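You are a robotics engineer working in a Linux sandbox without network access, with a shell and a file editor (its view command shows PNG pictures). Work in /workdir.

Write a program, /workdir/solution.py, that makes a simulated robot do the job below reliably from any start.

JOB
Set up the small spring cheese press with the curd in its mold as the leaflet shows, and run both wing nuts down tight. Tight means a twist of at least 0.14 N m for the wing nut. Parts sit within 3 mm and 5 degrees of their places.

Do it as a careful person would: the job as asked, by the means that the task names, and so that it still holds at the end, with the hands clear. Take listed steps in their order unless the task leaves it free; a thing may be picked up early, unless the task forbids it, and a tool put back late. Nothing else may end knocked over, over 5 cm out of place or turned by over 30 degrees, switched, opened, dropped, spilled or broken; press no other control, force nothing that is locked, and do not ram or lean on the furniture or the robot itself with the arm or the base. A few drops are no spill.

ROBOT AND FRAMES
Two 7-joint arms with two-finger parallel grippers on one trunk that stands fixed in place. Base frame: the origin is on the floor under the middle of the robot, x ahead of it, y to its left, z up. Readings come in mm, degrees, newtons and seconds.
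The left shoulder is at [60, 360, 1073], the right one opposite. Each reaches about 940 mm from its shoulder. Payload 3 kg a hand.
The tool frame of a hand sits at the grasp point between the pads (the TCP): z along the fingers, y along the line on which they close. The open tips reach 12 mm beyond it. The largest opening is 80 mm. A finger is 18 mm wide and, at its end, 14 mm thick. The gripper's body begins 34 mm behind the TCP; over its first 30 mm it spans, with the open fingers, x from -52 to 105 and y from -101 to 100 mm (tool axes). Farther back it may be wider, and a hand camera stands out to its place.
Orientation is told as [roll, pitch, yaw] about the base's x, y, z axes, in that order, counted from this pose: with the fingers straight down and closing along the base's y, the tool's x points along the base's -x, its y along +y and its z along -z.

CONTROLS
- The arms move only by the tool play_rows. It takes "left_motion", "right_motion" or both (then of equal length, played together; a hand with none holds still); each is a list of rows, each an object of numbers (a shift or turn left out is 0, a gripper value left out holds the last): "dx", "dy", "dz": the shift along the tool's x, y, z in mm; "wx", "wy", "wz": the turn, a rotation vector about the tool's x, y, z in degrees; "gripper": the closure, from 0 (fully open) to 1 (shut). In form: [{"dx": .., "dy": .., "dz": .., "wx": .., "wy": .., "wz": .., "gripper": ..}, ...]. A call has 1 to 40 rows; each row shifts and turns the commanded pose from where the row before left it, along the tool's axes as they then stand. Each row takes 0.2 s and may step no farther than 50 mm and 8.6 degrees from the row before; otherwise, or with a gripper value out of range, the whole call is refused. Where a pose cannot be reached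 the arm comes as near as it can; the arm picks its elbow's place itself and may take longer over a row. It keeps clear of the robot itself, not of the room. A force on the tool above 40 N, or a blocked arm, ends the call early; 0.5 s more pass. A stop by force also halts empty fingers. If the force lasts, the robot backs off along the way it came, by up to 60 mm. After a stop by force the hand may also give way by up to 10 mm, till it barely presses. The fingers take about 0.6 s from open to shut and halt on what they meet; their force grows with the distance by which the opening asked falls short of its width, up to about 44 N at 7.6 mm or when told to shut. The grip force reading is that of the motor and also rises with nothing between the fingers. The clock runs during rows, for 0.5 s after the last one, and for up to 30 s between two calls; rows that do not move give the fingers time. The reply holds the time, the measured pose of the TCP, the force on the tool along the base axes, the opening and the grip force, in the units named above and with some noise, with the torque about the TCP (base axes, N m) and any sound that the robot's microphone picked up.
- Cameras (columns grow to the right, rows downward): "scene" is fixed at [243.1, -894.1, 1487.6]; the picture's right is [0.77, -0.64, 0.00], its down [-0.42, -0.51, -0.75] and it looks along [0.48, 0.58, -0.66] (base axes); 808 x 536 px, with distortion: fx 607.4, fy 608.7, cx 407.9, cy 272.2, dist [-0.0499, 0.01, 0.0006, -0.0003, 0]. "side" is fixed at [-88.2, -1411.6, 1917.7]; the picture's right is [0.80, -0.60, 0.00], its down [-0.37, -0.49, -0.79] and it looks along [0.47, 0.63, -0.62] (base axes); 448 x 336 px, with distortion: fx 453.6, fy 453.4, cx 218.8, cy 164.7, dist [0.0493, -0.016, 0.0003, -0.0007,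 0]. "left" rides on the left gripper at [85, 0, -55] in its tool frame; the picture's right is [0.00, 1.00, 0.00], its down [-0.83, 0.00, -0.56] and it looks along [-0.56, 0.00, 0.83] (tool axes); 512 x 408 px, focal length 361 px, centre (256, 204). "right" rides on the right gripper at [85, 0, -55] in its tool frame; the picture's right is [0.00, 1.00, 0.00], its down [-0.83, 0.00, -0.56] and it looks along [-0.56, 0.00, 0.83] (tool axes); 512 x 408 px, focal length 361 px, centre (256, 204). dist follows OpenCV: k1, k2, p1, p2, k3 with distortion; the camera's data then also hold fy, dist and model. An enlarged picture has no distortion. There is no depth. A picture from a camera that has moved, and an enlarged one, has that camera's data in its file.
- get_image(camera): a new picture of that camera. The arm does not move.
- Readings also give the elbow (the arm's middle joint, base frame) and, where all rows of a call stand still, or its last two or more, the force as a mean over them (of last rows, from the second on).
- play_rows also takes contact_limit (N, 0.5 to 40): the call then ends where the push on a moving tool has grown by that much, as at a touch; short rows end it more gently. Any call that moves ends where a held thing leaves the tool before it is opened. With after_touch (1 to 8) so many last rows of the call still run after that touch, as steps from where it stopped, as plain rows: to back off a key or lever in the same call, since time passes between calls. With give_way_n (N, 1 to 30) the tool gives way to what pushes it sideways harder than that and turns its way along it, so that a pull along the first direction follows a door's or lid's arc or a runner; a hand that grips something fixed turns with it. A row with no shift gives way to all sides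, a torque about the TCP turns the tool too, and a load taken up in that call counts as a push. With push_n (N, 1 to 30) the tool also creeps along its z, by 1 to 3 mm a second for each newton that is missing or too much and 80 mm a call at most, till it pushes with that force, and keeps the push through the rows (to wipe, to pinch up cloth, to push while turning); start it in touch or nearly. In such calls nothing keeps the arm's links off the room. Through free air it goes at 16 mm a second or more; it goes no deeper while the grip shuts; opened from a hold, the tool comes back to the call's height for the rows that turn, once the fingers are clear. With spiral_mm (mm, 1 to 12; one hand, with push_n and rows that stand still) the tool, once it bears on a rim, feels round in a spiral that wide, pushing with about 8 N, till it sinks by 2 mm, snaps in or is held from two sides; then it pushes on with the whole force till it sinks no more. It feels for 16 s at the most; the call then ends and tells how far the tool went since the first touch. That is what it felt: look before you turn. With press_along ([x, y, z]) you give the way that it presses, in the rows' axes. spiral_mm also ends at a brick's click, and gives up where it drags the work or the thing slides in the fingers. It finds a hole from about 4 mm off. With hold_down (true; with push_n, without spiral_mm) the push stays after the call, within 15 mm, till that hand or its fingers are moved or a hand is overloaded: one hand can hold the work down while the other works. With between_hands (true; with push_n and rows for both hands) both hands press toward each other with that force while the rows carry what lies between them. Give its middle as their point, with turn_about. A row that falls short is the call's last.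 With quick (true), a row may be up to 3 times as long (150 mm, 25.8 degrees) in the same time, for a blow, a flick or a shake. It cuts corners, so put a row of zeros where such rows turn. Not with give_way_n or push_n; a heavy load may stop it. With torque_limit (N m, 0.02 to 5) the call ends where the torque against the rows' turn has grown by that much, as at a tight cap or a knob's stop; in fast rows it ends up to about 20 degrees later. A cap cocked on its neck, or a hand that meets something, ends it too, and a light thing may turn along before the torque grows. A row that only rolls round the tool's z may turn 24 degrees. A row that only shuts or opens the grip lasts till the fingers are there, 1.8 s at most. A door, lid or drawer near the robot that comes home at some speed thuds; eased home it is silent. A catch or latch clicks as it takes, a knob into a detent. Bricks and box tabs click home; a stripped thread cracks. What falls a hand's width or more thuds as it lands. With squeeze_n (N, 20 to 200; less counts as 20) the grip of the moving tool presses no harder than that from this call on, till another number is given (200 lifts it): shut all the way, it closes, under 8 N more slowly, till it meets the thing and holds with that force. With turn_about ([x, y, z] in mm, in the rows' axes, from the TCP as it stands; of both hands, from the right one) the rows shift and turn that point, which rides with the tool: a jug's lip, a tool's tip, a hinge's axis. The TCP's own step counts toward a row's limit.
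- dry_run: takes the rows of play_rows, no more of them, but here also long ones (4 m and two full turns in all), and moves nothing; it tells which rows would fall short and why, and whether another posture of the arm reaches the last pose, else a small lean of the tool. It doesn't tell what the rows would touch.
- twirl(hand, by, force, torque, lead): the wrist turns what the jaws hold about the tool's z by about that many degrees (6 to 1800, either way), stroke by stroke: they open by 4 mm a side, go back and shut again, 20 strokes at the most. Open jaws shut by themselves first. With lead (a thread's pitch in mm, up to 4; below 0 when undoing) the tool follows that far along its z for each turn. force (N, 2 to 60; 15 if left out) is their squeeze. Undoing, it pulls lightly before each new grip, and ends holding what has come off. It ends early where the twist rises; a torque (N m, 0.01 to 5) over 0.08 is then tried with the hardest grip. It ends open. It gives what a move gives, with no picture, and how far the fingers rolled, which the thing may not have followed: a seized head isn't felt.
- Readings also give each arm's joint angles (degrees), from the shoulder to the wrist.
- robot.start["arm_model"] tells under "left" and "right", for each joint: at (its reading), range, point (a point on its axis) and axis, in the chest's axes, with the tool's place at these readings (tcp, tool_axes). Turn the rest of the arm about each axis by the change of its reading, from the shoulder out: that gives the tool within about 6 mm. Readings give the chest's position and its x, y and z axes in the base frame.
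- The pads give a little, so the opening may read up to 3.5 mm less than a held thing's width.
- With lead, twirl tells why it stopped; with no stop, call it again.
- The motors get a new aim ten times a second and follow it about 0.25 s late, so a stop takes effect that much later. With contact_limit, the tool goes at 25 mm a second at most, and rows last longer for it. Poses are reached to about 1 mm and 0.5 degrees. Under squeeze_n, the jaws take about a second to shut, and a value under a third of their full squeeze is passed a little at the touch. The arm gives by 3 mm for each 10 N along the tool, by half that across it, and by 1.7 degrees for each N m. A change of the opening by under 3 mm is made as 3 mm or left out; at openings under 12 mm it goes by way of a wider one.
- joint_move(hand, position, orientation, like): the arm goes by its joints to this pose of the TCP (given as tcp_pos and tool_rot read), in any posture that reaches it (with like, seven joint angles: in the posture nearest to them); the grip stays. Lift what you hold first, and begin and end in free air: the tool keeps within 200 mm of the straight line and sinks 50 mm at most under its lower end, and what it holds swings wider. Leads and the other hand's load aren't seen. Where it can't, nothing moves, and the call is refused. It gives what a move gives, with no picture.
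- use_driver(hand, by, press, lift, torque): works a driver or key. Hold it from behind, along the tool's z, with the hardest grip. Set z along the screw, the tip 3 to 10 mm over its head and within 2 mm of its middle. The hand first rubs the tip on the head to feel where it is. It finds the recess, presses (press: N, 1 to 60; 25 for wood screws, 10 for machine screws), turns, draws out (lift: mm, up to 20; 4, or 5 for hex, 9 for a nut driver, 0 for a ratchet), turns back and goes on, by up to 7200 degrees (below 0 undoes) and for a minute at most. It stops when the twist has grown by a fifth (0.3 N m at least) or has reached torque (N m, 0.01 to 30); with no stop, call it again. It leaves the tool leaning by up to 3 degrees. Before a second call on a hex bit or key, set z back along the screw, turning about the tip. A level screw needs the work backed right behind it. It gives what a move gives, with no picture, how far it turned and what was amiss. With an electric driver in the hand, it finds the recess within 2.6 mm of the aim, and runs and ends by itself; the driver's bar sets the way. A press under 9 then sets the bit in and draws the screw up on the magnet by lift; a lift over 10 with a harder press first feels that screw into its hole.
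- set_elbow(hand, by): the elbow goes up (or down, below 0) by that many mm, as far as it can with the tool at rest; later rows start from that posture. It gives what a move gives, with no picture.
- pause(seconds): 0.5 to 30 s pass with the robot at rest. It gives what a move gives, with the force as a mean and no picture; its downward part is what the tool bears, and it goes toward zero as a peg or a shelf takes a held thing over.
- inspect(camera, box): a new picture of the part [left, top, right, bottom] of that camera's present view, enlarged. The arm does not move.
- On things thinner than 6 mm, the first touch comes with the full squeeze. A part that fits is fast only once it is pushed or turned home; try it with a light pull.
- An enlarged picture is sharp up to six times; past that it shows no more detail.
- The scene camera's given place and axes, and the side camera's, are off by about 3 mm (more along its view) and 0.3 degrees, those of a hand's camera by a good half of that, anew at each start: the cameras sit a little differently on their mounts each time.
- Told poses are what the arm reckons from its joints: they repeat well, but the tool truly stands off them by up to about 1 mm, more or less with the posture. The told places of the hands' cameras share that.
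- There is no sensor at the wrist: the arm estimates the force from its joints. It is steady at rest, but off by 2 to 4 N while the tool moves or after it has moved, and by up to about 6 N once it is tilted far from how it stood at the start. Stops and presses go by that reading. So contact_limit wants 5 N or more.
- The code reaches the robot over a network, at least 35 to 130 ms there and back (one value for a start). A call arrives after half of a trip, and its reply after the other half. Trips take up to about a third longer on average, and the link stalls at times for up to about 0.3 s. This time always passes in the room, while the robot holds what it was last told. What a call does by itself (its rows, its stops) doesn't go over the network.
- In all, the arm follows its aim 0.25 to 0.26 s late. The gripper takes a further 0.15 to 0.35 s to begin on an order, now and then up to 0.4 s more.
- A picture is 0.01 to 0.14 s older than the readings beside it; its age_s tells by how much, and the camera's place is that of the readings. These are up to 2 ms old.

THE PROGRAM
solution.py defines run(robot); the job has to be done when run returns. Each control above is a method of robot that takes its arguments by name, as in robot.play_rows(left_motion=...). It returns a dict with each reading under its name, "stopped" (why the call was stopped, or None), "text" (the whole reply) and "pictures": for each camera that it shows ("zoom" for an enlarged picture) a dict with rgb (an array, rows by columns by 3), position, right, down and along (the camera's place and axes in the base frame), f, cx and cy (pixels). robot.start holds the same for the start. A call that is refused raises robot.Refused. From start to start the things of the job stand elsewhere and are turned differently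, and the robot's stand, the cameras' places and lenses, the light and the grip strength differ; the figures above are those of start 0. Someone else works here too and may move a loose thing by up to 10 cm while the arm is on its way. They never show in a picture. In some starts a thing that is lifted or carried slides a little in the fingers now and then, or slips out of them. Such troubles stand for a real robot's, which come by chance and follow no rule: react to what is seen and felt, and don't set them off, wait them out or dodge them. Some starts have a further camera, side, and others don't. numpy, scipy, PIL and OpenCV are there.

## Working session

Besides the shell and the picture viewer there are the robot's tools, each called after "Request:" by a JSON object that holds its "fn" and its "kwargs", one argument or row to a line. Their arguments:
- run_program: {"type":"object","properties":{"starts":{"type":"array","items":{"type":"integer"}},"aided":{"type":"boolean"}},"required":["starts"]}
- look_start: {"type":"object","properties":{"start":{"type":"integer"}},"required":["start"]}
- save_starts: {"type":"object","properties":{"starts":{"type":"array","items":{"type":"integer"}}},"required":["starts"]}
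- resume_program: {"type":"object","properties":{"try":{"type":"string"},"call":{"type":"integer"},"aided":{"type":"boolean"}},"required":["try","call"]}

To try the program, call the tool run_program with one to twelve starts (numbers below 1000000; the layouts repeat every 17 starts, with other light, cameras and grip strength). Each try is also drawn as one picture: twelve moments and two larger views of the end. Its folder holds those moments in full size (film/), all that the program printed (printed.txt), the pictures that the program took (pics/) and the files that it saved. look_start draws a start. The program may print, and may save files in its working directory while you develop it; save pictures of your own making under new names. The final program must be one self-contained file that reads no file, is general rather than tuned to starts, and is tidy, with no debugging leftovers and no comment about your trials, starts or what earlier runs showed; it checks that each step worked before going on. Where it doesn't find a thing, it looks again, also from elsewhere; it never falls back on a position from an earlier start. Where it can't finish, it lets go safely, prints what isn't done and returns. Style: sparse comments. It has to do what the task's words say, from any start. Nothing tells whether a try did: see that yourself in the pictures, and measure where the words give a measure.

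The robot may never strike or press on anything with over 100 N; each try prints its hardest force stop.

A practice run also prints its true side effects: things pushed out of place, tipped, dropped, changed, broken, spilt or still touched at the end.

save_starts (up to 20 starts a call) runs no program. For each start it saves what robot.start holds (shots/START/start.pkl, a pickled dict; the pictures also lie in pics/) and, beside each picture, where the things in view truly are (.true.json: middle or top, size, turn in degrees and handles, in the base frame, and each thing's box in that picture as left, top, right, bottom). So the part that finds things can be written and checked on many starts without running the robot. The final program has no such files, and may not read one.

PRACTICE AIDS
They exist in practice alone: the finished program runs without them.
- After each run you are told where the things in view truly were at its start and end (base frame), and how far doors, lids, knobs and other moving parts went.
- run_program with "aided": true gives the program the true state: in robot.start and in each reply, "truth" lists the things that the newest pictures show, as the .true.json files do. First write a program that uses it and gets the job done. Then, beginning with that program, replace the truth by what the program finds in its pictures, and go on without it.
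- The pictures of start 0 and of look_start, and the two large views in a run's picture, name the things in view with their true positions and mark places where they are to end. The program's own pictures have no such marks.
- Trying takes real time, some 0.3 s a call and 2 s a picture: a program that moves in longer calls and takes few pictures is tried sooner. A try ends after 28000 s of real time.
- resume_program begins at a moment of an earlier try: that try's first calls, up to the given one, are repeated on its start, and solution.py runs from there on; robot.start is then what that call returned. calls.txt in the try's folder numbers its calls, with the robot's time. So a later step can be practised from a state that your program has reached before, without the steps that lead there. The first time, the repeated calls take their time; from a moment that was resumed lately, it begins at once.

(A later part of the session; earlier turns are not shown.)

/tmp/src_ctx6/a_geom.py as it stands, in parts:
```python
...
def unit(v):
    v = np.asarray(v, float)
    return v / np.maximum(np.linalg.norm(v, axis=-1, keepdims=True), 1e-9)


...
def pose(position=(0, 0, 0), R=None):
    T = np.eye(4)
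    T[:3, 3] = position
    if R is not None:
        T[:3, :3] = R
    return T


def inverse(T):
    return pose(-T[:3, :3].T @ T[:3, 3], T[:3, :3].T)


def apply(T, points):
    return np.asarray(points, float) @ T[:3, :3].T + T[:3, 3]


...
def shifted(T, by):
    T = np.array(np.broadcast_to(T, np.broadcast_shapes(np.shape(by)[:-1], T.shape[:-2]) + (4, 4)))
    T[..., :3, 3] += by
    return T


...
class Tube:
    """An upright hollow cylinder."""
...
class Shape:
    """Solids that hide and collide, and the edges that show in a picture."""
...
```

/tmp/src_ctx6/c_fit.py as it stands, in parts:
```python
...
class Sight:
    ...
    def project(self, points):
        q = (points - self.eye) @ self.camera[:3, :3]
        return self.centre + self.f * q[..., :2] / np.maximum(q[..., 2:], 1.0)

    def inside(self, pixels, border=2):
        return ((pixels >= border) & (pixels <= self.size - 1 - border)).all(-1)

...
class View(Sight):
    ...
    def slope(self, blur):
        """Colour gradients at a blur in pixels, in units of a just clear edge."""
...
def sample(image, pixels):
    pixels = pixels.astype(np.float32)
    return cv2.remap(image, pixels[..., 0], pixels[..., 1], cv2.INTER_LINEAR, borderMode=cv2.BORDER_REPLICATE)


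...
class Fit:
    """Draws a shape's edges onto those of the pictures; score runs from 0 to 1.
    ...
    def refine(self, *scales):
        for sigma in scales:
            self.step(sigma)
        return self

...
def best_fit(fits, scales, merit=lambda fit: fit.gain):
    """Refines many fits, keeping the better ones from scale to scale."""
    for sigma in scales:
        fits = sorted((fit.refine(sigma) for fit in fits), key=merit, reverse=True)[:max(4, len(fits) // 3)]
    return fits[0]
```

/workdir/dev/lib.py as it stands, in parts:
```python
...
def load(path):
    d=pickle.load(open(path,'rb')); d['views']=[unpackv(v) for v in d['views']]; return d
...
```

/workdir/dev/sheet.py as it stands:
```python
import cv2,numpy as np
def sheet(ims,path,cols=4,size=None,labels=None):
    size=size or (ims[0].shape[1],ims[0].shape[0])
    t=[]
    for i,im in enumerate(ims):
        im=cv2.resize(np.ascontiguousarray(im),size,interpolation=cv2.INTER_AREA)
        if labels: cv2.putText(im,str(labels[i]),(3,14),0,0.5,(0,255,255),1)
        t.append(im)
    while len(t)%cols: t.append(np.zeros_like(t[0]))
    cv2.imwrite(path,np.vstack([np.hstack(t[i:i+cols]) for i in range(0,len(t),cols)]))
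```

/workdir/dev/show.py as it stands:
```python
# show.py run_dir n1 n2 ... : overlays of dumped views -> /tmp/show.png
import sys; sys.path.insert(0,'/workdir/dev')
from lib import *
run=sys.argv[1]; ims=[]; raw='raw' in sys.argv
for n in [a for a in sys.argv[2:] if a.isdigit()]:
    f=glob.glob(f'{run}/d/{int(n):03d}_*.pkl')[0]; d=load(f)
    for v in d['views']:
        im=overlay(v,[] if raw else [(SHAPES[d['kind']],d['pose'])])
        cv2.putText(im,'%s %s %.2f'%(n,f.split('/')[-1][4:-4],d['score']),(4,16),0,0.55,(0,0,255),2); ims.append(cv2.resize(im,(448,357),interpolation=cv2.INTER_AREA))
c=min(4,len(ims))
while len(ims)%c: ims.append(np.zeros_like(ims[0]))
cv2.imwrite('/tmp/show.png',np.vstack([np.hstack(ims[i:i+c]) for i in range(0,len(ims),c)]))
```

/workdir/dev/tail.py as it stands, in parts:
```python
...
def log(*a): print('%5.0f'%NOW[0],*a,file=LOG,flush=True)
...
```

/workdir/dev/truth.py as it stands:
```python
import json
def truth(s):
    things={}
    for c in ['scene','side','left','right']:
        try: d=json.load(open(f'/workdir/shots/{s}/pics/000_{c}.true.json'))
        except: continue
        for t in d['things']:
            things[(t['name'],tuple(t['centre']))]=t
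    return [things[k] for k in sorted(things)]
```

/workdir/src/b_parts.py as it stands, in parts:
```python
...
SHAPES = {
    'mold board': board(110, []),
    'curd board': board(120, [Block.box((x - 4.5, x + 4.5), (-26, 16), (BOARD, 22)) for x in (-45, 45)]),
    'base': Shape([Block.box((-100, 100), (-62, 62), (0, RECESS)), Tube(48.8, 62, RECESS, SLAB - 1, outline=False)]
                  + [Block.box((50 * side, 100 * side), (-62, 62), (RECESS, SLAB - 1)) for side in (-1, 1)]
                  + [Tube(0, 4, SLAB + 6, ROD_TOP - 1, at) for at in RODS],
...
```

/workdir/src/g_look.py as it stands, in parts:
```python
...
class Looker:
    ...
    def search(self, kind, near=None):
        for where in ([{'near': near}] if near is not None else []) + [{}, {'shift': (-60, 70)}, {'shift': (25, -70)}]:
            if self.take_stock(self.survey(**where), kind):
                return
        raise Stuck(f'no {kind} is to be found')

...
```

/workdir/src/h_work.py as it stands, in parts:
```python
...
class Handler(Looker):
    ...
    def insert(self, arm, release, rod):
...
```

```bash
cd /workdir && sed -n '307,325p' runs/028_start45/log.txt | cut -c1-220; echo; sed -n '78,104p' runs/028_start44/log.txt | cut -c1-200; echo; sed -n '461,512p' runs/028_start44/log.txt | grep -v "grip\|lowered" | cut -c1-330
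```

```text
  907   confirm moved [ 0.09  0.03 -0.09]
  910     grip 42.0 r [ 719.7 -369.9  817.3] y-0 s2.5 err [-0.5  0.3  0. ] F [0.4, -1.5, -0.4] M -0.05 w 41.0 0.0 q [6, 39, -8, 100, 11, 40, -8] 
  916     lowered True 0.5 over the level F [ 0.6 -2.2  2.7]
  918     grip 0.0 r [ 720.1 -370.   769.8] y0 s1.9 err [-0.1  0.5  0.2] F [0.3, -2.3, 0.5] M 0.01 w 28.0 18.7 q [5, 45, -7, 99, 12, 36, -9] 
  919   feel #88 spring 0.42 shift [ 2.26 -0.05 -5.24] turn [  1.5 -15.   -0. ] w 28.0 18.8
  919   plan spring n1 none 1.1s
  919   plan spring n1 none 1.2s
  919 TROUBLE there is no way to put the spring down
  926   feel #89 spring 0.43 shift [-0.01 -0.05 -0.08] turn [ 0.   0.  -0.1] w 28.0 18.8
  926   plan spring n1 none 1.8s
  926   plan spring n1 none 1.6s
  926 TROUBLE there is no way to put the spring down
  933   feel #90 spring 0.43 shift [ 0.09 -0.04 -0.08] turn [ 0.4 -0.   0.5] w 28.0 18.8
  933   plan spring n1 none 1.3s
  933   plan spring n1 none 1.5s
  933 TROUBLE there is no way to put the spring down
  940   feel #91 spring 0.44 shift [ 0.05 -0.   -0.02] turn [ 0.1 -0.   0.3] w 28.0 19.4
  940   plan spring n1 none 1.4s
  940   plan spring n1 none 1.2s

  290   recognise #18 base 0.62 [ 702.3 -173.9  744.5] y-17 l0.0 mid [ 702.3 -173.9  823.8] moved [-0.3  0.5  0.1]
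  290   haul from cost 1.0 False 0.0s
  292 CHECKPOINT base time 291.5 real 306
  292 == dish
  292   plan dish n69 left grasp 1.6 [797.9 214.6 777.5] y0 s3.0 open 16 -> final 2.3 [ 703.8 -126.9  784.5] y-2 s4.0 fall 0.0 lean 0 0.2s
  301   guide #19 rod 0.64 [ 630.1 -150.1  904. ] y-17 l0.1 moved [-0.63  1.33 -0.01] 
  305   guide #20 rod 0.58 [ 769.3 -192.4  904. ] y-17 l0.0 moved [-4.55  3.94  0.01] 
  305 TROUBLE the base is not where it was
  311 SEARCH base [ 702.28 -173.92  744.51]
  341   plan dish n69 left grasp 1.6 [785.7 212.9 778. ] y15 s2.1 open 16 -> final 2.5 [ 703.3 -124.3  784.5] y-2 s4.0 fall 0.0 lean 0 0.2s
  354   guide #21 rod 0.56 [ 630.2 -150.2  903.9] y-17 l0.1 moved [-0.02 -1.23 -0.1 ] 
  358   guide #22 rod 0.58 [ 768.9 -192.4  904.2] y-17 l0.0 moved [-4.57  1.25  0.17] 
  358 TROUBLE the base is not where it was
  364 SEARCH base [ 701.83 -171.28  744.52]
  368     elbow raised from [0, 42, 31, 75, 14, 70, 79] to [5, 40, 23, 75, 20, 71, 76]
  378     elbow raised from [11, 50, 29, 65, -54, 46, -123] to [16, 48, 20, 66, -45, 43, -126]
  396   plan dish n69 left grasp 1.6 [797.9 214.6 777.5] y0 s3.0 open 16 -> final 2.2 [ 703.2 -124.4  784.5] y-2 s4.0 fall 0.0 lean 0 0.2s
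  409     elbow raised from [21, 50, 26, 64, -24, 67, 45] to [26, 48, 18, 65, -17, 65, 42]
  411   guide #23 rod 0.59 [ 630.4 -150.2  903.8] y-17 l0.2 moved [ 0.29 -1.18 -0.2 ] 
  415   guide #24 rod 0.59 [ 769.1 -192.3  904.2] y-17 l0.0 moved [-4.26  1.4   0.2 ] 
  415 TROUBLE the base is not where it was
  420 SEARCH base [ 701.75 -171.36  744.52]
  433     elbow raised from [11, 50, 29, 66, -53, 45, -123] to [15, 48, 21, 66, -46, 42, -125]
  445     elbow raised from [5, 44, 34, 68, -44, 102, -35] to [9, 42, 29, 68, -40, 101, -36]
  452     elbow raised from [-5, 42, 25, 73, -56, 66, -83] to [0, 41, 16, 74, -49, 63, -85]
  454   plan dish n69 left grasp 1.5 [774.9 127.  782.2] y-30 s3.4 open 16 -> final 3.5 [ 691.4 -125.5  784.5] y-167 s0.0 fall 0.0 lean 0 0.2s
  468     elbow raised from [19, 40, 29, 84, -21, 60, -114] to [25, 38, 21, 84, -15, 59, -117]

 1470 == tight0
 1474   seatfit #135 nut 0.50 [ 629.3 -151.1  903.8] y52 l0.8
 1474   seated True nut [0.   0.   1.43] lean 0.8
 1559     STOP r [ 628.5 -149.   916.3] y-104 s0.4 err [-1.5  1.7 -3.6] F [0.0, 0.1, 0.2] M -0.14 w 57.7 0.0 q [34, 21, -15, 114, 8, 44, 118] ['fingers rolled: 1150.0', 'strokes: 7']
 1566   seatfit #136 nut 0.44 [ 628.3 -149.9  899.2] y167 l0.4
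 1566   seated True nut [ 0.    0.   -3.12] lean 0.4
 1631     STOP r [ 627.9 -149.6  913.6] y37 s0.6 err [-0.5  0.4 -3.3] F [1.0, -0.3, 0.4] M 0.03 w 57.7 0.2 q [28, 21, -8, 114, 4, 45, -19] ['fingers rolled: 554.0', 'strokes: 6', 'stopped: the twist at the wrist rose to the torque asked for']
 1638   seatfit #137 bar 0.55 [ 701.1 -171.9  848.8] y-18 l0.5
 1638   PRESS turned -0.6
 1643   seatfit #138 nut 0.42 [ 628.8 -148.9  897.6] y127 l0.1
 1643   seated True nut [ 0.   0.  -4.8] lean 0.1
 1662     STOP r [ 628.4 -147.7  914.9] y77 s0.2 err [-0.2  0.7  0.5] F [0.9, -1.0, 1.3] M 0.17 w 21.8 11.9 q [22, 21, -1, 114, 0, 44, -56] ['stopped in row 17 (right hand): the torque grew by the amount asked; the commanded pose is now the measured one']
 1662     TURN 30 sank 0.1 M 0.17 F [ 0.9 -1.   1.3] w 21.8 11.9 stopped in row 17 (right hand): the torque grew by the amount asked; the commanded pose is
 1663     TURN 4 sank -0.3 M 0.11 F [ 3.9 -0.6  0.7] w 21.1 9.3 None
 1665     TURN -20 sank 0.2 M -0.02 F [ 0.5 -0.7  0.3] w 23.4 0.1 None
 1674   seatfit #139 bar 0.53 [ 697.4 -178.8  848.6] y-25 l0.4
 1674   PRESS turned -6.9
 1676 CHECKPOINT tight0 time 1675.8 real 1877
 1676 == tight1
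 1679   seatfit #140 nut 0.55 [ 764.8 -210.3  903.1] y46 l0.4
 1679   seated True nut [0.   0.   0.74] lean 0.4
 1759     STOP r [ 764.  -211.4  916.4] y-105 s0.4 err [-0.3 -1.7 -4. ] F [0.6, -0.7, 0.3] M -0.01 w 57.7 0.0 q [26, 41, -18, 83, 15, 58, 109] ['fingers rolled: 1140.0', 'strokes: 7']
 1767   seatfit #141 nut 0.48 [ 764.8 -213.5  900.2] y165 l0.1
 1767   seated True nut [ 0.    0.   -2.19] lean 0.1
 1847   seatfit #142 bar 0.61 [ 696.8 -180.1  848.6] y-25 l0.3
 1847   PRESS turned -0.8
 1851   seatfit #143 nut 0.50 [ 764.1 -212.2  897.4] y119 l0.6
 1851   seated True nut [ 0.    0.   -5.01] lean 0.6
 1867     STOP r [ 764.1 -211.7  914.3] y72 s0.1 err [0.1 0.6 0.3] F [0.6, -1.0, 0.9] M 0.06 w 21.4 6.1 q [2, 40, 12, 83, -9, 56, -55] ['stopped in row 16 (right hand): the torque grew by the amount asked; the commanded pose is now the measured one']
 1867     TURN 27 sank 0.2 M 0.06 F [ 0.6 -1.   0.9] w 21.4 6.1 stopped in row 16 (right hand): the torque grew by the amount asked; the commanded pose is
 1868     TURN 4 sank 0.0 M 0.41 F [-1.7 -1.5  0.5] w 22.2 8.0 None
 1870     TURN -19 sank -0.4 M -0.03 F [ 0.4 -0.5  0.6] w 23.0 0.0 None
 1878   seatfit #144 bar 0.61 [ 697.1 -178.6  848.7] y-27 l0.3
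 1878   PRESS turned -1.4
 1880 CHECKPOINT tight1 time 1880.5 real 2297
```

```bash
cd /workdir && python3 - <<'EOF'
import re,glob,numpy as np
for f in sorted(glob.glob('runs/02[68]*/log.txt')):
    for l in open(f):
        m=re.search(r'feel #(\d+) (\w+) ([\d.]+).*shift \[(.*?)\] turn \[(.*?)\]',l)
        if m:
            s=np.array(m[4].split(),float); t=np.array(m[5].split(),float)
            if (np.linalg.norm(s)>2.6 or np.linalg.norm(t[:2])>5) and not (m[2]=='curd' and '026' in f) and int(m[1])<150: print(f[5:-8],m[1],m[2],m[3],s,t)
EOF
python3 dev/show.py runs/028_start44 19 20; cp /tmp/show.png /tmp/s1.png;  python3 dev/show.py runs/028_start45 86 87 88;  python3 -c "
import cv2,numpy as np
a=cv2.imread('/tmp/s1.png'); b=cv2.imread('/tmp/show.png')
cv2.imwrite('/tmp/show.png',np.vstack([a,b]))"
```

```text
026_start0 24 dish 0.62 [-2.57 -0.3  -0.89] [-1.6  0.6 -1.6]
026_start3 14 dish 0.43 [-1.58 -0.36  2.48] [ 0.3 -1.4 -0. ]
026_start3 75 spring 0.61 [-0.79  0.19  4.26] [ 0.9 -3.2 -0. ]
026_start6 27 dish 0.42 [-2.23 -0.35  1.48] [ 0.4 -1.1 -0. ]
026_start6 106 washer 0.65 [ 2.14 -0.02 -2.51] [  0.1 -31.8   0.1]
026_start6 108 washer 0.74 [-1.   -0.02  0.79] [-0.4 -5.7 -0.4]
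026_start6 128 nut 0.72 [ 1.91 -0.25 -1.98] [-0.4  5.  -3.1]
026_start8 29 dish 0.61 [-2.76 -0.2  -1.47] [-1.6  0.3 -1.5]
028_start43 21 dish 0.59 [-3.05  0.35 -1.23] [ 1.1 -0.   1. ]
028_start43 28 dish 0.49 [-2.97 -0.38  1.09] [-0.7 -0.9  0. ]
028_start43 42 curd 0.63 [-0.91  0.1  -2.6 ] [-0.1 -5.1  0.1]
028_start44 9 nut 0.74 [ 1.22  0.27 -2.18] [ 0.3 10.8  2.1]
028_start44 50 curd 0.60 [-0.09  0.02 -2.47] [ 1.1 -6.   0.3]
028_start44 57 follower 0.85 [ 0.24 -0.02  2.55] [0.2 6.7 0.1]
028_start44 95 spring 0.62 [ 1.42  0.38 -1.68] [ 0.5 -8.4 -0.3]
028_start45 26 dish 0.50 [-2.66  0.46  1.96] [ 0.2 -0.8 -0. ]
028_start45 38 curd 0.57 [-1.11  0.14 -2.2 ] [ 0.9 -5.   0. ]
028_start45 88 spring 0.42 [ 2.26 -0.05 -5.24] [  1.5 -15.   -0. ]
```

View /tmp/show.png

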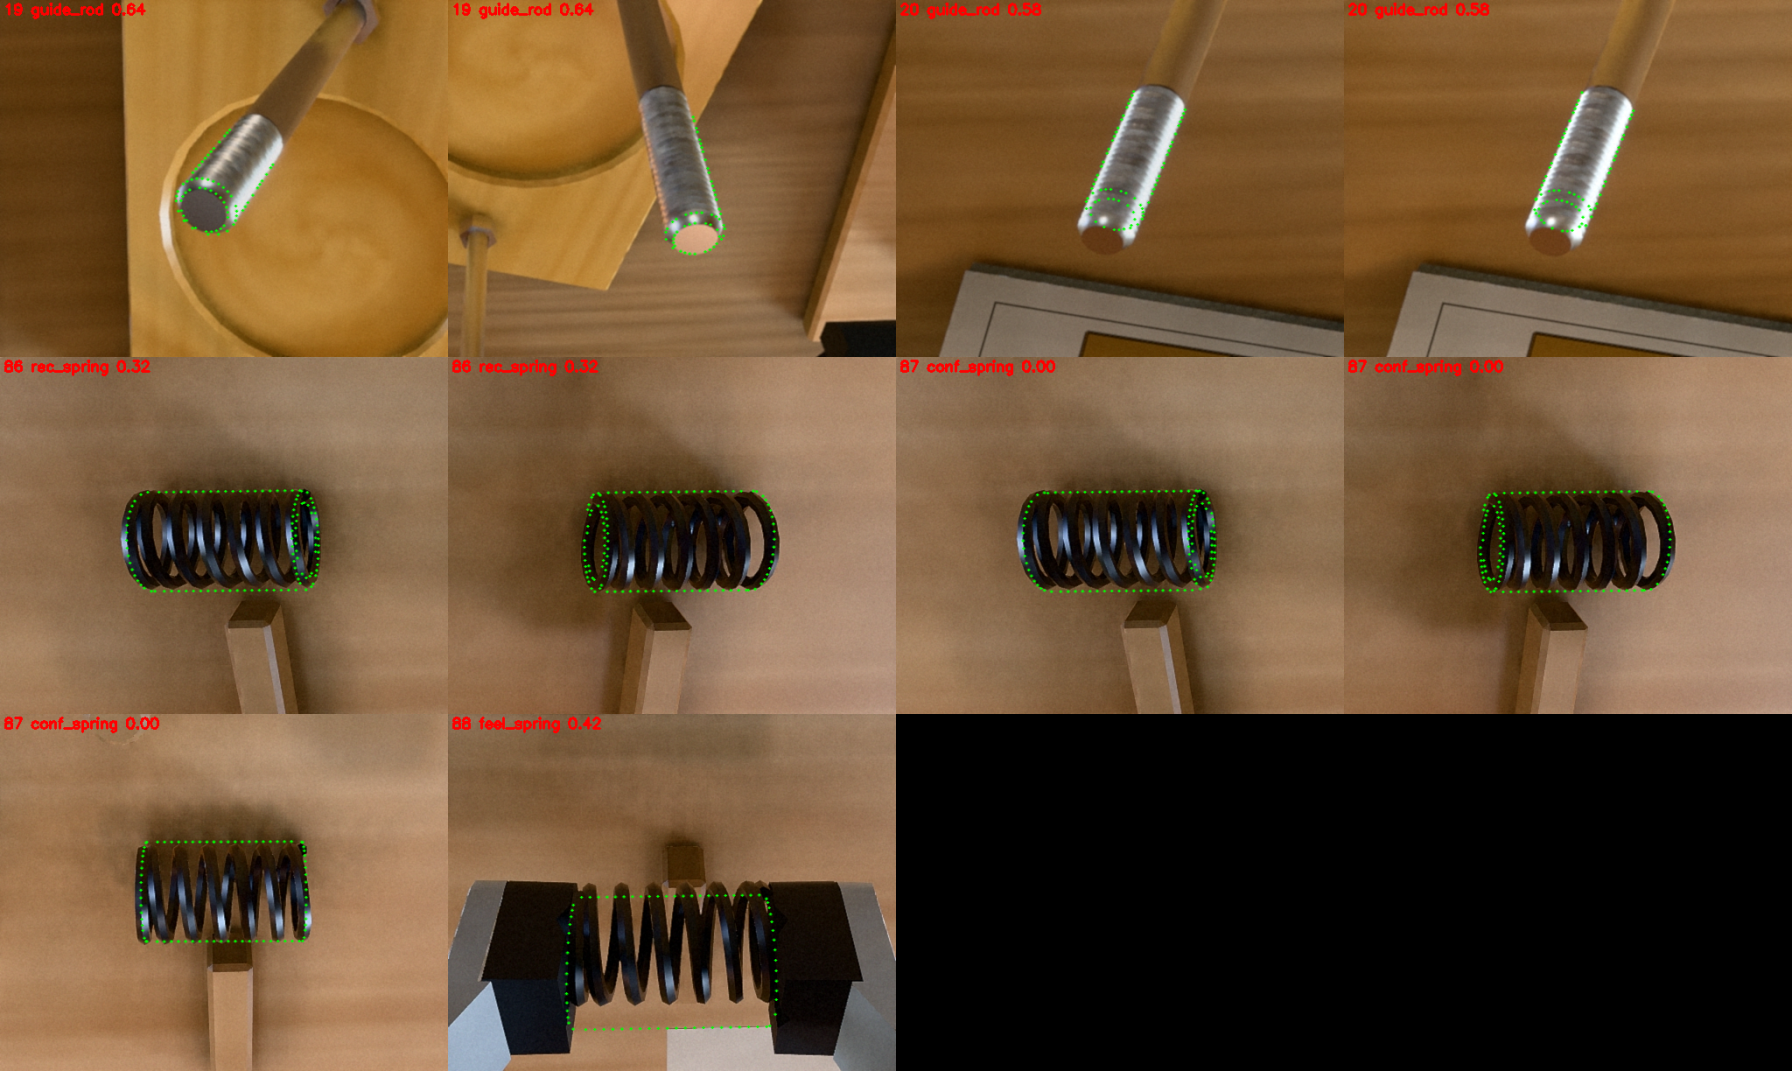

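```bash
cd /workdir && grep -B9 -A14 "TROUBLE the washer does" runs/028_start43/log.txt | grep -v "plan\|grip" | cut -c1-160; echo; grep -B3 -A12 "TROUBLE stopped" runs/028_start43/log.txt | grep -v "plan" | cut -c1-160 | head -16; echo; grep -A26 "== curd" runs/028_start45/log.txt | grep -v plan | cut -c1-170; grep -h "seated" runs/028*/log.txt | awk '{print $3,$4,$5,$6,$7,$8,$9,$10,$11}' | grep -v nut | tr '\n' ';' | cut -c1-1500
```

```text
  992     lowered True -0.0 over the level F [-0.2 -4.7 -0.5]
  994   feel #98 washer 0.89 shift [-0.07 -0.05  0.14] turn [ 0.   0.1 -0. ] w 22.4 21.2
 1001   feel #99 washer 0.86 shift [ 0.07  0.01 -0.04] turn [ 0.   0.2 -0. ] w 22.4 20.8
 1007     STOP r [ 640.5 -159.8  914.3] y-32 s4.7 err [-0.2  0.1  3. ] F [-0.7, -1.9, 2.2] M 0.24 w 22.4 21.4 q [24, 21, -5, 115, -2, 40, 54] ["stopped in row 6
 1007     lowered False 3.4 over the level F [-0.7 -1.9  2.2]
 1007 TROUBLE the washer does not go in
 1011   feel #100 washer 0.83 shift [ 0.08 -0.   -0.08] turn [ 0.1  0.4 -0. ] w 22.4 21.4
 1017   guide #101 rod 0.58 [ 640.2 -159.8  905.3] y-17 l0.1 moved [0.01 0.1  0.08] HELD
 1020   feel #102 washer 0.85 shift [ 0.07 -0.   -0.05] turn [ 0.  0. -0.] w 22.4 21.6
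 1026     lowered True 0.1 over the level F [-0.2 -1.6  0.5]
 1027     lowered True 0.3 over the level F [-0.5 -0.8  0.3]
 1034   seatfit #103 washer 0.79 [ 640.3 -159.4  895.1] y-2 l0.3
 1034   seated True washer [0.08 0.36 1.24] lean 0.3
 1036 CHECKPOINT washer0 time 1036.1 real 1027
 1036 == washer1
 1041   guide #104 rod 0.57 [ 783.5 -203.6  905.2] y-17 l0.1 moved [-0.11  0.14 -0.1 ] 

  449     grip 45.0 r [ 838.4 -383.6  790.1] y15 s4.4 err [-0.1 -0.5 -1.9] F [2.6, -3.1, -0.4] M 0.1 w 45.2 2.8 q [-3, 61, 1, 64, 0, 49, -16] 
  451   CURD True 45.0 2.4
  452     STOP r [ 838.3 -383.6  794.4] y15 s4.5 err [ -0.2  -0.5 -22.6] F [1.2, -3.7, -1.1] M 0.06 w 44.8 1.9 q [-3, 61, 1, 64, 0, 49, -16] ['stopped in row 1 
  452 TROUBLE stopped in row 1 (right hand): the held thing left the tool; the commanded pose is now the measured one
  456   feel #40 curd 0.59 shift [ 0.41 -0.15  0.37] turn [ 0.9 -0.  -0.1] w 45.0 1.5
  466   guide #41 mold 0.55 [ 709.3 -181.4  765.5] y-2 l0.3 moved [-0.17 -0.29 -0.43] HELD
  469   feel #42 curd 0.63 shift [-0.91  0.1  -2.6 ] turn [-0.1 -5.1  0.1] w 45.0 1.8
  472   feel #43 curd 0.50 shift [ 0.4  -0.02 -0.41] turn [-0.1 -0.2 -0. ] w 45.0 1.7
  475     lowered True 0.5 over the level F [ 0.7 -1.9  0.3]
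  477     lowered True -0.4 over the level F [ 0.4 -2.2  1.5]
  478     grip 54.0 r [ 710.1 -180.8  838.3] y28 s1.7 err [ 0.3  0.4 -0.2] F [0.0, -2.0, 1.7] M -0.04 w 54.0 0.1 q [10, 39, 5, 96, -4, 46, -9] 
  485   seatfit #44 curd 0.47 [ 708.7 -183.7  764.1] y13 l0.3
  485   seated True curd [-0.52 -2.32 -1.72] lean 0.3

  439 == curd
  449   guide #35 mold 0.51 [ 728.2 -137.9  764.2] y-2 l0.6 moved [-0.51  0.17  1.31] 
  455   recognise #36 curd 0.45 [ 838.2 -334.   754.9] y0 l0.4 mid [ 838.1 -334.1  775.9] moved [ 0.9 -0.  -0.3]
  458   confirm moved [-0.04  0.27  0.06]
  459     grip 63.5 r [ 837.3 -333.8  840. ] y15 s4.5 err [-0.3  0.2  0.1] F [1.3, -1.6, 0.4] M -0.02 w 64.0 0.1 q [-2, 56, 6, 67, -5, 52, -10] 
  463     lowered True -0.6 over the level F [ 1.  -1.7  0.9]
  464     grip 45.0 r [ 838.1 -333.3  787.3] y15 s4.5 err [ 0.5  0.6 -0.5] F [1.2, -1.5, 0.9] M -0.04 w 45.6 1.8 q [-2, 62, 5, 64, -5, 49, -10] 
  465   CURD True 45.6 2.0
  467   feel #38 curd 0.57 shift [-1.11  0.14 -2.2 ] turn [ 0.9 -5.   0. ] w 45.5 1.4
  474   feel #39 curd 0.56 shift [ 0.25  0.06 -0.12] turn [ 0.3  0.1 -0.3] w 45.5 1.8
  478     lowered True -0.2 over the level F [ 0.3 -1.8  0.7]
  480     lowered True -0.2 over the level F [ 0.  -1.3  0.5]
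  481     grip 54.5 r [ 728.8 -137.8  837.5] y28 s1.6 err [ 0.9  0.8 -0.2] F [-0.1, -1.6, 1.0] M 0.11 w 54.5 0.0 q [9, 45, 10, 87, -8, 49, -5] 
  489   seatfit #40 curd 0.16 [ 729.4 -140.7  762.3] y13 l0.2
  489   recognise #41 curd 0.17 [ 729.2 -141.1  762.5] y14 l0.6 mid [ 729.4 -140.9  783.5] moved [-0.1 -0.2  0.2]
  489   seated False curd [ 1.25 -2.87 -1.62] lean 0.2
  489 TROUBLE the curd is not where it was
  504   seatfit #42 curd 0.29 [ 729.6 -141.4  762.4] y-17 l0.5
  504   seated True curd [ 1.46 -3.53 -1.55] lean 0.5
  505 CHECKPOINT curd time 505.1 real 502
  505 == follower
True dish [-2.06 0.23 -0.08] lean 0.4  ;True mold [-0.14 0.47 -0.33] lean 0.4  ;True curd [-0.52 -2.32 -1.72] lean 0.3  ;True follower [-0.59 1.06 -0. ] lean 0.4 ;True pusher [-0.62 -0.05 -0.08] lean 0.2  ;True bar [-0.26 -0.7 -1.07] lean 0.4  ;True cup [ 0.23 0.45 -0.97] lean 0.1 ;True cup [-0.05 -0.54 -0.11] lean 0.2  ;True spring [-0.18 0.27 0.04] lean 1.0  ;True spring [-1.55 0.3 1.41] lean 0.5  ;True washer [0.08 0.36 1.24] lean 0.3  ;True washer [-0.28 0.16 1.53] lean 0.4  ;True dish [-1.96 0.08 -0.19] lean 0.1  ;True mold [-0.25 -0.66 -0.47] lean 0.2  ;True curd [-0.95 -0.74 -1.8 ] lean 0.3 ;True follower [-0.61 0.56 0.27] lean 0.2  ;True pusher [-0.06 1. -0.21] lean 0.2  ;True bar [ 0.37 -0.46 1.2 ] lean 0.1;True cup [-0.04 -0.24 -0.02] lean 0.3  ;True cup [ 0.47 0.5 -0.4 ] lean 0.3;True spring [-1.05 -0.65 2.85] lean 2.7  ;True spring [0.48 0.53 1.47] lean 0.9  ;True washer [0.75 0.13 0.73] lean 0.4  ;True washer [ 0.18 -0.19 0.54] lean 0.2 ;True dish [-2.1 1.58 0.28] lean 0.4  ;True mold [0.16 0.12 0.3 ] lean 0.4 ;False curd [ 1.25 -2.87 -1.62] lean 0.2 ;True curd [ 1.46 -3.53 -1.55] lean 0.5 ;True follower [-0.28 0.24 0.39] lean 0.2  ;True pusher [ 1.25 0.88 -0.06] lean 0.2 ;True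 bar [-0.35 -0.15 -0.04] lean 0.5  ;True cup [-0.42 1.29 -1.81] lean 0.2  ;True cup [-0.87 -0.21 0.03] lean 0.2  ;True spring [ 3.03 -0.37 0.15] lean 6.9 ;
```

```bash
cd /workdir && cat > /tmp/t10.py <<'EOF'
import sys; sys.path.insert(0,'/workdir/dev')
from lib import *
fs=sorted(glob.glob('runs/028*/d/*_guide_rod.pkl'))
ds=[load(f) for f in fs]
for z in np.arange(-33,-22,1.0):
    sh=Shape([Tube(0,4,-40,-1,outline=False)],rings=[(4,z)],step=0.5)
    print(z,np.mean([Fit(sh,d['pose'],d['views'],[0.01]*6,0.01).refine(0.3).score for d in ds[::2]]).round(2),end='; ')
EOF
python3 /tmp/t10.py
```

```text
-33.0 0.14; -32.0 0.2; -31.0 0.25; -30.0 0.52; -29.0 0.52; -28.0 0.4; -27.0 0.27; -26.0 0.26; -25.0 0.26; -24.0 0.26; -23.0 0.3; 
```

```bash
cd /workdir && python3 dev/show.py runs/028_start45 40 42 38 26 24; cp /tmp/show.png /tmp/s1.png; ls runs/028_start45/d | sed -n '22,28p' | tr '\n' ' '; python3 dev/show.py runs/028_start43 21 28 42 42;  python3 -c "
import cv2,numpy as np
a=cv2.imread('/tmp/s1.png'); b=cv2.imread('/tmp/show.png')
cv2.imwrite('/tmp/show.png',np.vstack([a,b]))"
```

```text
022_guide_rod.pkl 023_guide_rod.pkl 024_rec_dish.pkl 025_conf_dish.pkl 026_feel_dish.pkl 027_feel_dish.pkl 028_seat_dish.pkl 
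```

View /tmp/show.png

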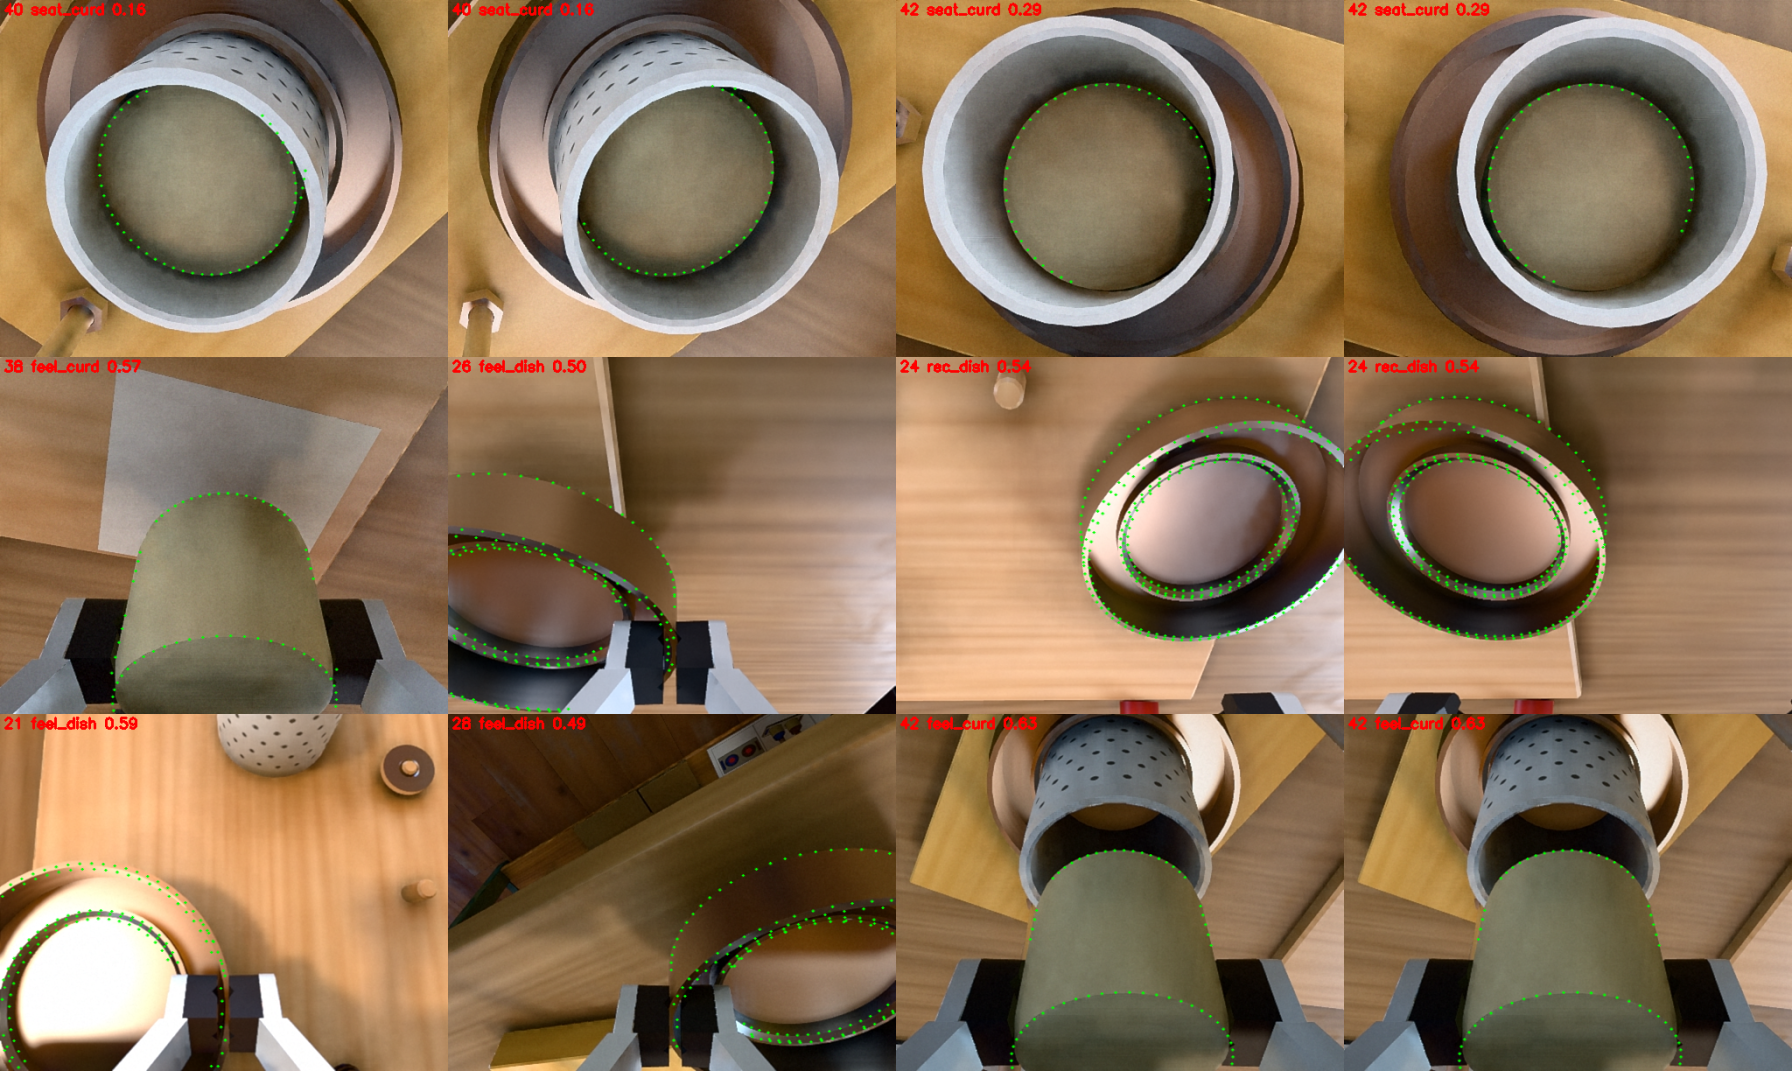

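```bash
cd /workdir && cat > /tmp/t11.py <<'EOF'
import sys; sys.path.insert(0,'/workdir/dev')
from lib import *
kind=sys.argv[1]
fs=sorted(glob.glob(f'runs/02[68]*/d/*_rec_{kind}.pkl')+glob.glob(f'runs/02[68]*/d/*_seat_{kind}.pkl'))
rs=np.arange(24,52,0.25); zs=np.arange(-2,26,0.25)
acc=np.zeros((2,len(zs),len(rs))); cnt=acc+1e-6
rim=Shape(SHAPES[kind].solids,rings=[(48,22),(46,22),(48,0)],step=2)
for f in fs:
    d=load(f)
    if d['score']<0.3: continue
    z=min((745,757,761),key=lambda z:abs(z-d['pose'][2,3]-1.5)) if 'rec' in f else 761
    T=pose(np.r_[d['pose'][:2,3],z]); fit=Fit(rim,T,d['views'],(4,4,1,.01,.01,.01)).refine(2,1.2,.7,.4,.25)
    print(f[5:-8],'z %.1f rim z %.1f'%(d['pose'][2,3]-z,fit.pose[2,3]-z),(fit.pose-d['pose'])[:2,3],'swell %.3f %.2f'%(fit.moved[6],fit.score))
    for v in d['views']:
        gx,gy=v.slope(1.0); a=np.radians(np.arange(0,360,6))
        for i,zz in enumerate(zs):
            P=fit.pose[:3,3]+np.stack([rs[:,None]*np.cos(a),rs[:,None]*np.sin(a),np.full((len(rs),len(a)),zz)],-1)
            u=v.project(P); t=unit(v.project(P+0.1*np.c_[-np.sin(a),np.cos(a),0*a])-u)
            g=np.linalg.norm(sample(gx,u)*-t[...,1:]+sample(gy,u)*t[...,:1],axis=-1); s=g**2/(1+g**2)*v.inside(u)
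            far=(np.c_[np.cos(a),np.sin(a)]@(v.eye-fit.pose[:3,3])[:2])<0
            for k,m in enumerate((far,~far)): acc[k,i]+=s[:,m].sum(1); cnt[k,i]+=v.inside(u)[:,m].sum(1)
m=acc/cnt; m=np.hstack([m[0],m[1],(m[0]+m[1])/2])[::-1]
im=cv2.applyColorMap(np.uint8(np.clip(m/m.max()*255,0,255)),cv2.COLORMAP_INFERNO); im=cv2.resize(im,None,fx=5,fy=5,interpolation=0)
for k in range(3):
  for r in range(25,52,5):
    for z in range(0,26,5): cv2.circle(im,(int(k*560+(r-24)*20+2),int((25.75-z)*20+2)),2,(255,255,255),-1)
cv2.imwrite('/tmp/show.png',im)
EOF
python3 /tmp/t11.py dish | head -30
```

```text
026_start0/d/022_rec_ z -3.6 rim z -0.3 [-1.11 -0.16] swell 0.003 0.70
026_start0/d/026_rec_ z -1.8 rim z -0.9 [-0.09 -0.01] swell 0.007 0.61
026_start0/d/027_rec_ z 0.7 rim z 0.4 [ 0.15 -0.09] swell 0.011 0.55
026_start0/d/033_seat_ z 0.6 rim z 0.4 [-0.1   0.06] swell 0.011 0.67
026_start1/d/017_rec_ z -0.4 rim z 0.1 [-0.23  0.3 ] swell 0.003 0.65
026_start1/d/023_seat_ z -1.3 rim z -1.1 [-0.03  0.03] swell 0.011 0.78
026_start3/d/012_rec_ z 0.1 rim z 0.2 [-0.07  0.08] swell 0.003 0.67
026_start3/d/016_rec_ z -0.3 rim z -0.2 [0.1  0.02] swell 0.007 0.63
026_start3/d/017_rec_ z 0.7 rim z 0.5 [0.15 0.  ] swell 0.012 0.52
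026_start3/d/023_seat_ z 0.4 rim z 0.4 [-0.06 -0.07] swell 0.009 0.69
026_start4/d/015_rec_ z -0.2 rim z -0.1 [-0.05 -0.04] swell 0.008 0.61
026_start4/d/016_rec_ z -0.4 rim z 0.1 [-0.19  0.08] swell 0.004 0.63
026_start4/d/022_seat_ z -1.0 rim z -0.3 [0.15 0.2 ] swell 0.007 0.76
026_start6/d/017_rec_ z -1.3 rim z -0.5 [-0.28  0.21] swell 0.009 0.68
026_start6/d/021_rec_ z -1.2 rim z -0.4 [0.26 0.14] swell 0.008 0.73
026_start6/d/022_rec_ z -3.1 rim z -2.3 [-0.44 -0.06] swell 0.004 0.53
026_start6/d/028_seat_ z 0.4 rim z 0.8 [ 0.21 -0.  ] swell 0.008 0.71
026_start8/d/025_rec_ z -3.9 rim z -0.1 [-1.21 -0.34] swell 0.006 0.76
026_start8/d/027_rec_ z -1.3 rim z -0.5 [-0.23 -0.08] swell 0.010 0.75
026_start8/d/031_rec_ z -1.4 rim z -0.5 [0.01 0.1 ] swell 0.010 0.70
026_start8/d/032_rec_ z 0.3 rim z 0.4 [-0.02 -0.03] swell 0.010 0.66
026_start8/d/038_seat_ z 0.5 rim z 0.6 [-0.04 -0.03] swell 0.009 0.77
028_start43/d/019_rec_ z -1.1 rim z -1.4 [ 0.11 -0.14] swell -0.013 0.67
028_start43/d/023_rec_ z -1.2 rim z -0.6 [0.   0.08] swell 0.009 0.63
028_start43/d/026_rec_ z 0.3 rim z 0.5 [ 0.   -0.11] swell 0.012 0.58
028_start43/d/030_seat_ z 0.7 rim z 0.4 [ 0.17 -0.21] swell 0.013 0.69
028_start44/d/027_rec_ z 0.2 rim z -0.3 [-0.08 -0.15] swell 0.005 0.66
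028_start44/d/031_rec_ z -0.3 rim z -0.9 [-0.09 -0.15] swell 0.011 0.53
028_start44/d/034_rec_ z -0.3 rim z 0.0 [-0.09  0.04] swell 0.012 0.67
028_start44/d/038_seat_ z 0.0 rim z 0.1 [-0.02  0.05] swell 0.012 0.76
```

View /tmp/show.png

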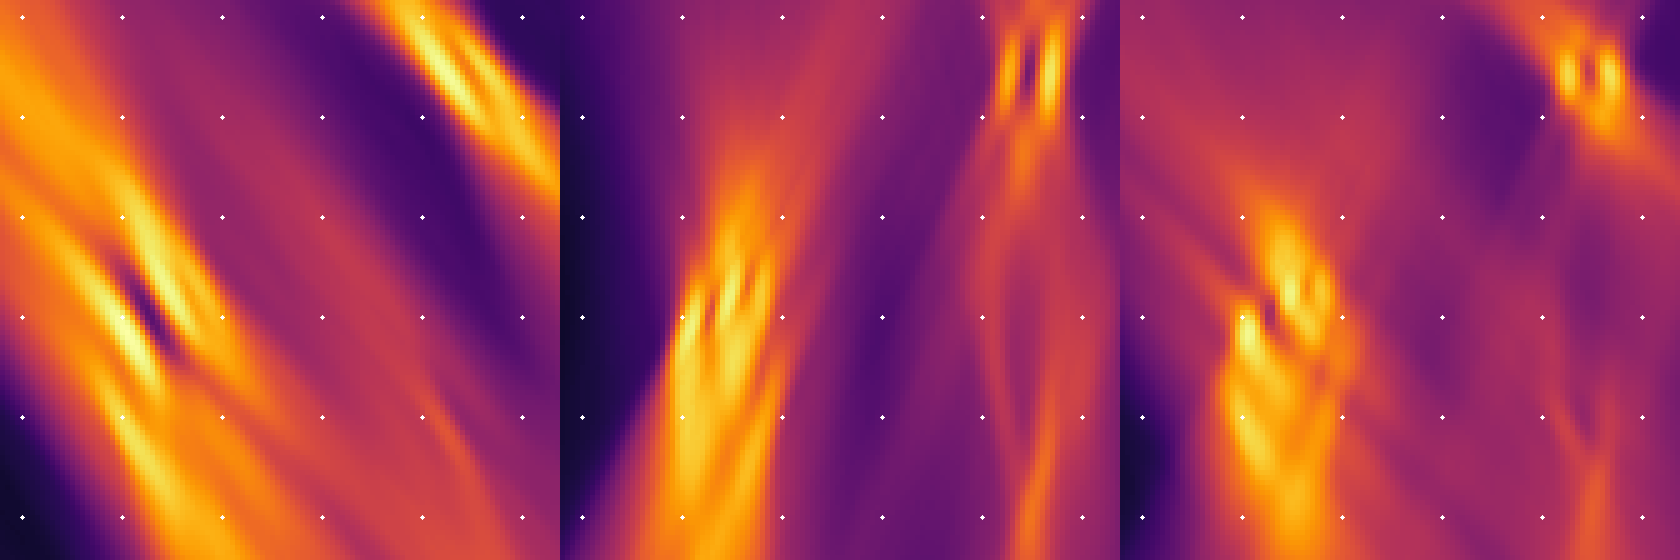

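```bash
cd /workdir && cat > /tmp/t12.py <<'EOF'
import sys; sys.path.insert(0,'/workdir/dev')
from lib import *
sol=[Tube(46.3, 48.3, 0, 22), Tube(0, 47, 0, 2, outline=False), Tube(30.3, 34, 2, 9, outline=False)]
shapes={'old':SHAPES['dish'],'new':Shape(sol,rings=[(48.4,22),(46.4,22),(48.3,0),(34,11),(32.4,11),(30.3,9)],step=4),'rim':Shape(sol,rings=[(48.4,22),(46.4,22),(48.3,0)],step=3)}
for f in sorted(glob.glob('runs/02[68]*/d/*_feel_dish.pkl'))[::2]:
    d=load(f); tool=d['tool']; axes=tool[:3,:3]; out=f[5:-14]
    out+=' before %s'%apply(inverse(tool)@d['before'],[0,0,17]).round(1)
    for k,sh in shapes.items():
        fit=best_fit([Fit(sh,shifted(d['before'],axes@(x,0,z)),d['views'],(2,.4,2,3,6,3),axes=axes) for x in (-3,0,3) for z in (-3,0,3)],(2,1.2,.7,.4,.25))
        out+=' | %s %s %.2f'%(k,apply(inverse(tool)@fit.pose,[0,0,17]).round(1),fit.score)
    print(out)
EOF
python3 /tmp/t12.py
```

```text
026_start0/d/024 before [-3.7 46.9 10.9] | old [-6.  46.4  9.5] 0.64 | new [-6.3 46.6  9.3] 0.72 | rim [-7.  46.6 10.4] 0.72
026_start0/d/029 before [ 0.3 47.   7. ] | old [-2.2 46.8  8.4] 0.48 | new [-2.4 46.9  8.4] 0.59 | rim [-2.2 47.   8.8] 0.48
026_start1/d/019 before [-0.2 47.   7.5] | old [-1.  46.6  8.6] 0.44 | new [-1.3 46.7  8.7] 0.55 | rim [-2.9 46.9  9.8] 0.56
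026_start3/d/014 before [ 0.1 47.   6.6] | old [-2.1 46.9  9.7] 0.42 | new [-1.6 47.   9.6] 0.52 | rim [-2.6 46.9  9.9] 0.61
026_start3/d/019 before [ 0.4 47.   6.5] | old [ 0.9 46.6  5.4] 0.46 | new [-1.8 46.8  7.8] 0.55 | rim [-1.6 46.7  5.3] 0.65
026_start4/d/018 before [-0.2 47.   7.1] | old [-0.8 46.7  7.7] 0.48 | new [-1.3 46.7  8. ] 0.61 | rim [-1.3 46.8  6.7] 0.60
026_start6/d/019 before [ 0.3 47.1  9.5] | old [-1.8 46.8 10. ] 0.49 | new [-2.2 46.8 10.4] 0.66 | rim [-1.8 46.8  7.8] 0.71
026_start6/d/024 before [-0.3 47.   6.6] | old [-2.1 46.8  7.3] 0.42 | new [-3.3 46.9  8.5] 0.50 | rim [-3.5 46.7  6.7] 0.58
026_start8/d/029 before [-3.5 47.  11.1] | old [-6.3 46.6  9.5] 0.61 | new [-6.4 46.6  9.2] 0.68 | rim [-6.8 46.7  9.8] 0.75
026_start8/d/034 before [ 0.4 47.   6.7] | old [-1.  46.6  7.5] 0.54 | new [-2.1 46.8  8.4] 0.66 | rim [-2.3 47.   8.8] 0.51
028_start43/d/021 before [ -2.5 -47.    9.6] | old [ -5.5 -46.5   8.4] 0.58 | new [ -6.1 -46.7   8.7] 0.60 | rim [ -6.1 -46.7   8.8] 0.68
028_start43/d/028 before [ 0.5 47.   7.5] | old [-2.6 46.7  8.8] 0.48 | new [-2.7 46.8  8.8] 0.56 | rim [-2.2 46.6  6.4] 0.54
028_start44/d/029 before [-0.2 47.   7.1] | old [-0.6 46.7  7.1] 0.40 | new [-1.3 46.7  7.9] 0.48 | rim [-1.4 46.6  6. ] 0.57
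028_start44/d/036 before [ 0.3 47.   6.9] | old [-1.5 46.6  7.6] 0.56 | new [-2.4 46.8  8.6] 0.68 | rim [-1.2 46.6  5.1] 0.69
028_start45/d/026 before [  0.9 -47.   10.1] | old [ -2.3 -46.8  12.6] 0.50 | new [ -1.  -46.6  11.5] 0.62 | rim [ -3.  -46.8  13. ] 0.58
```

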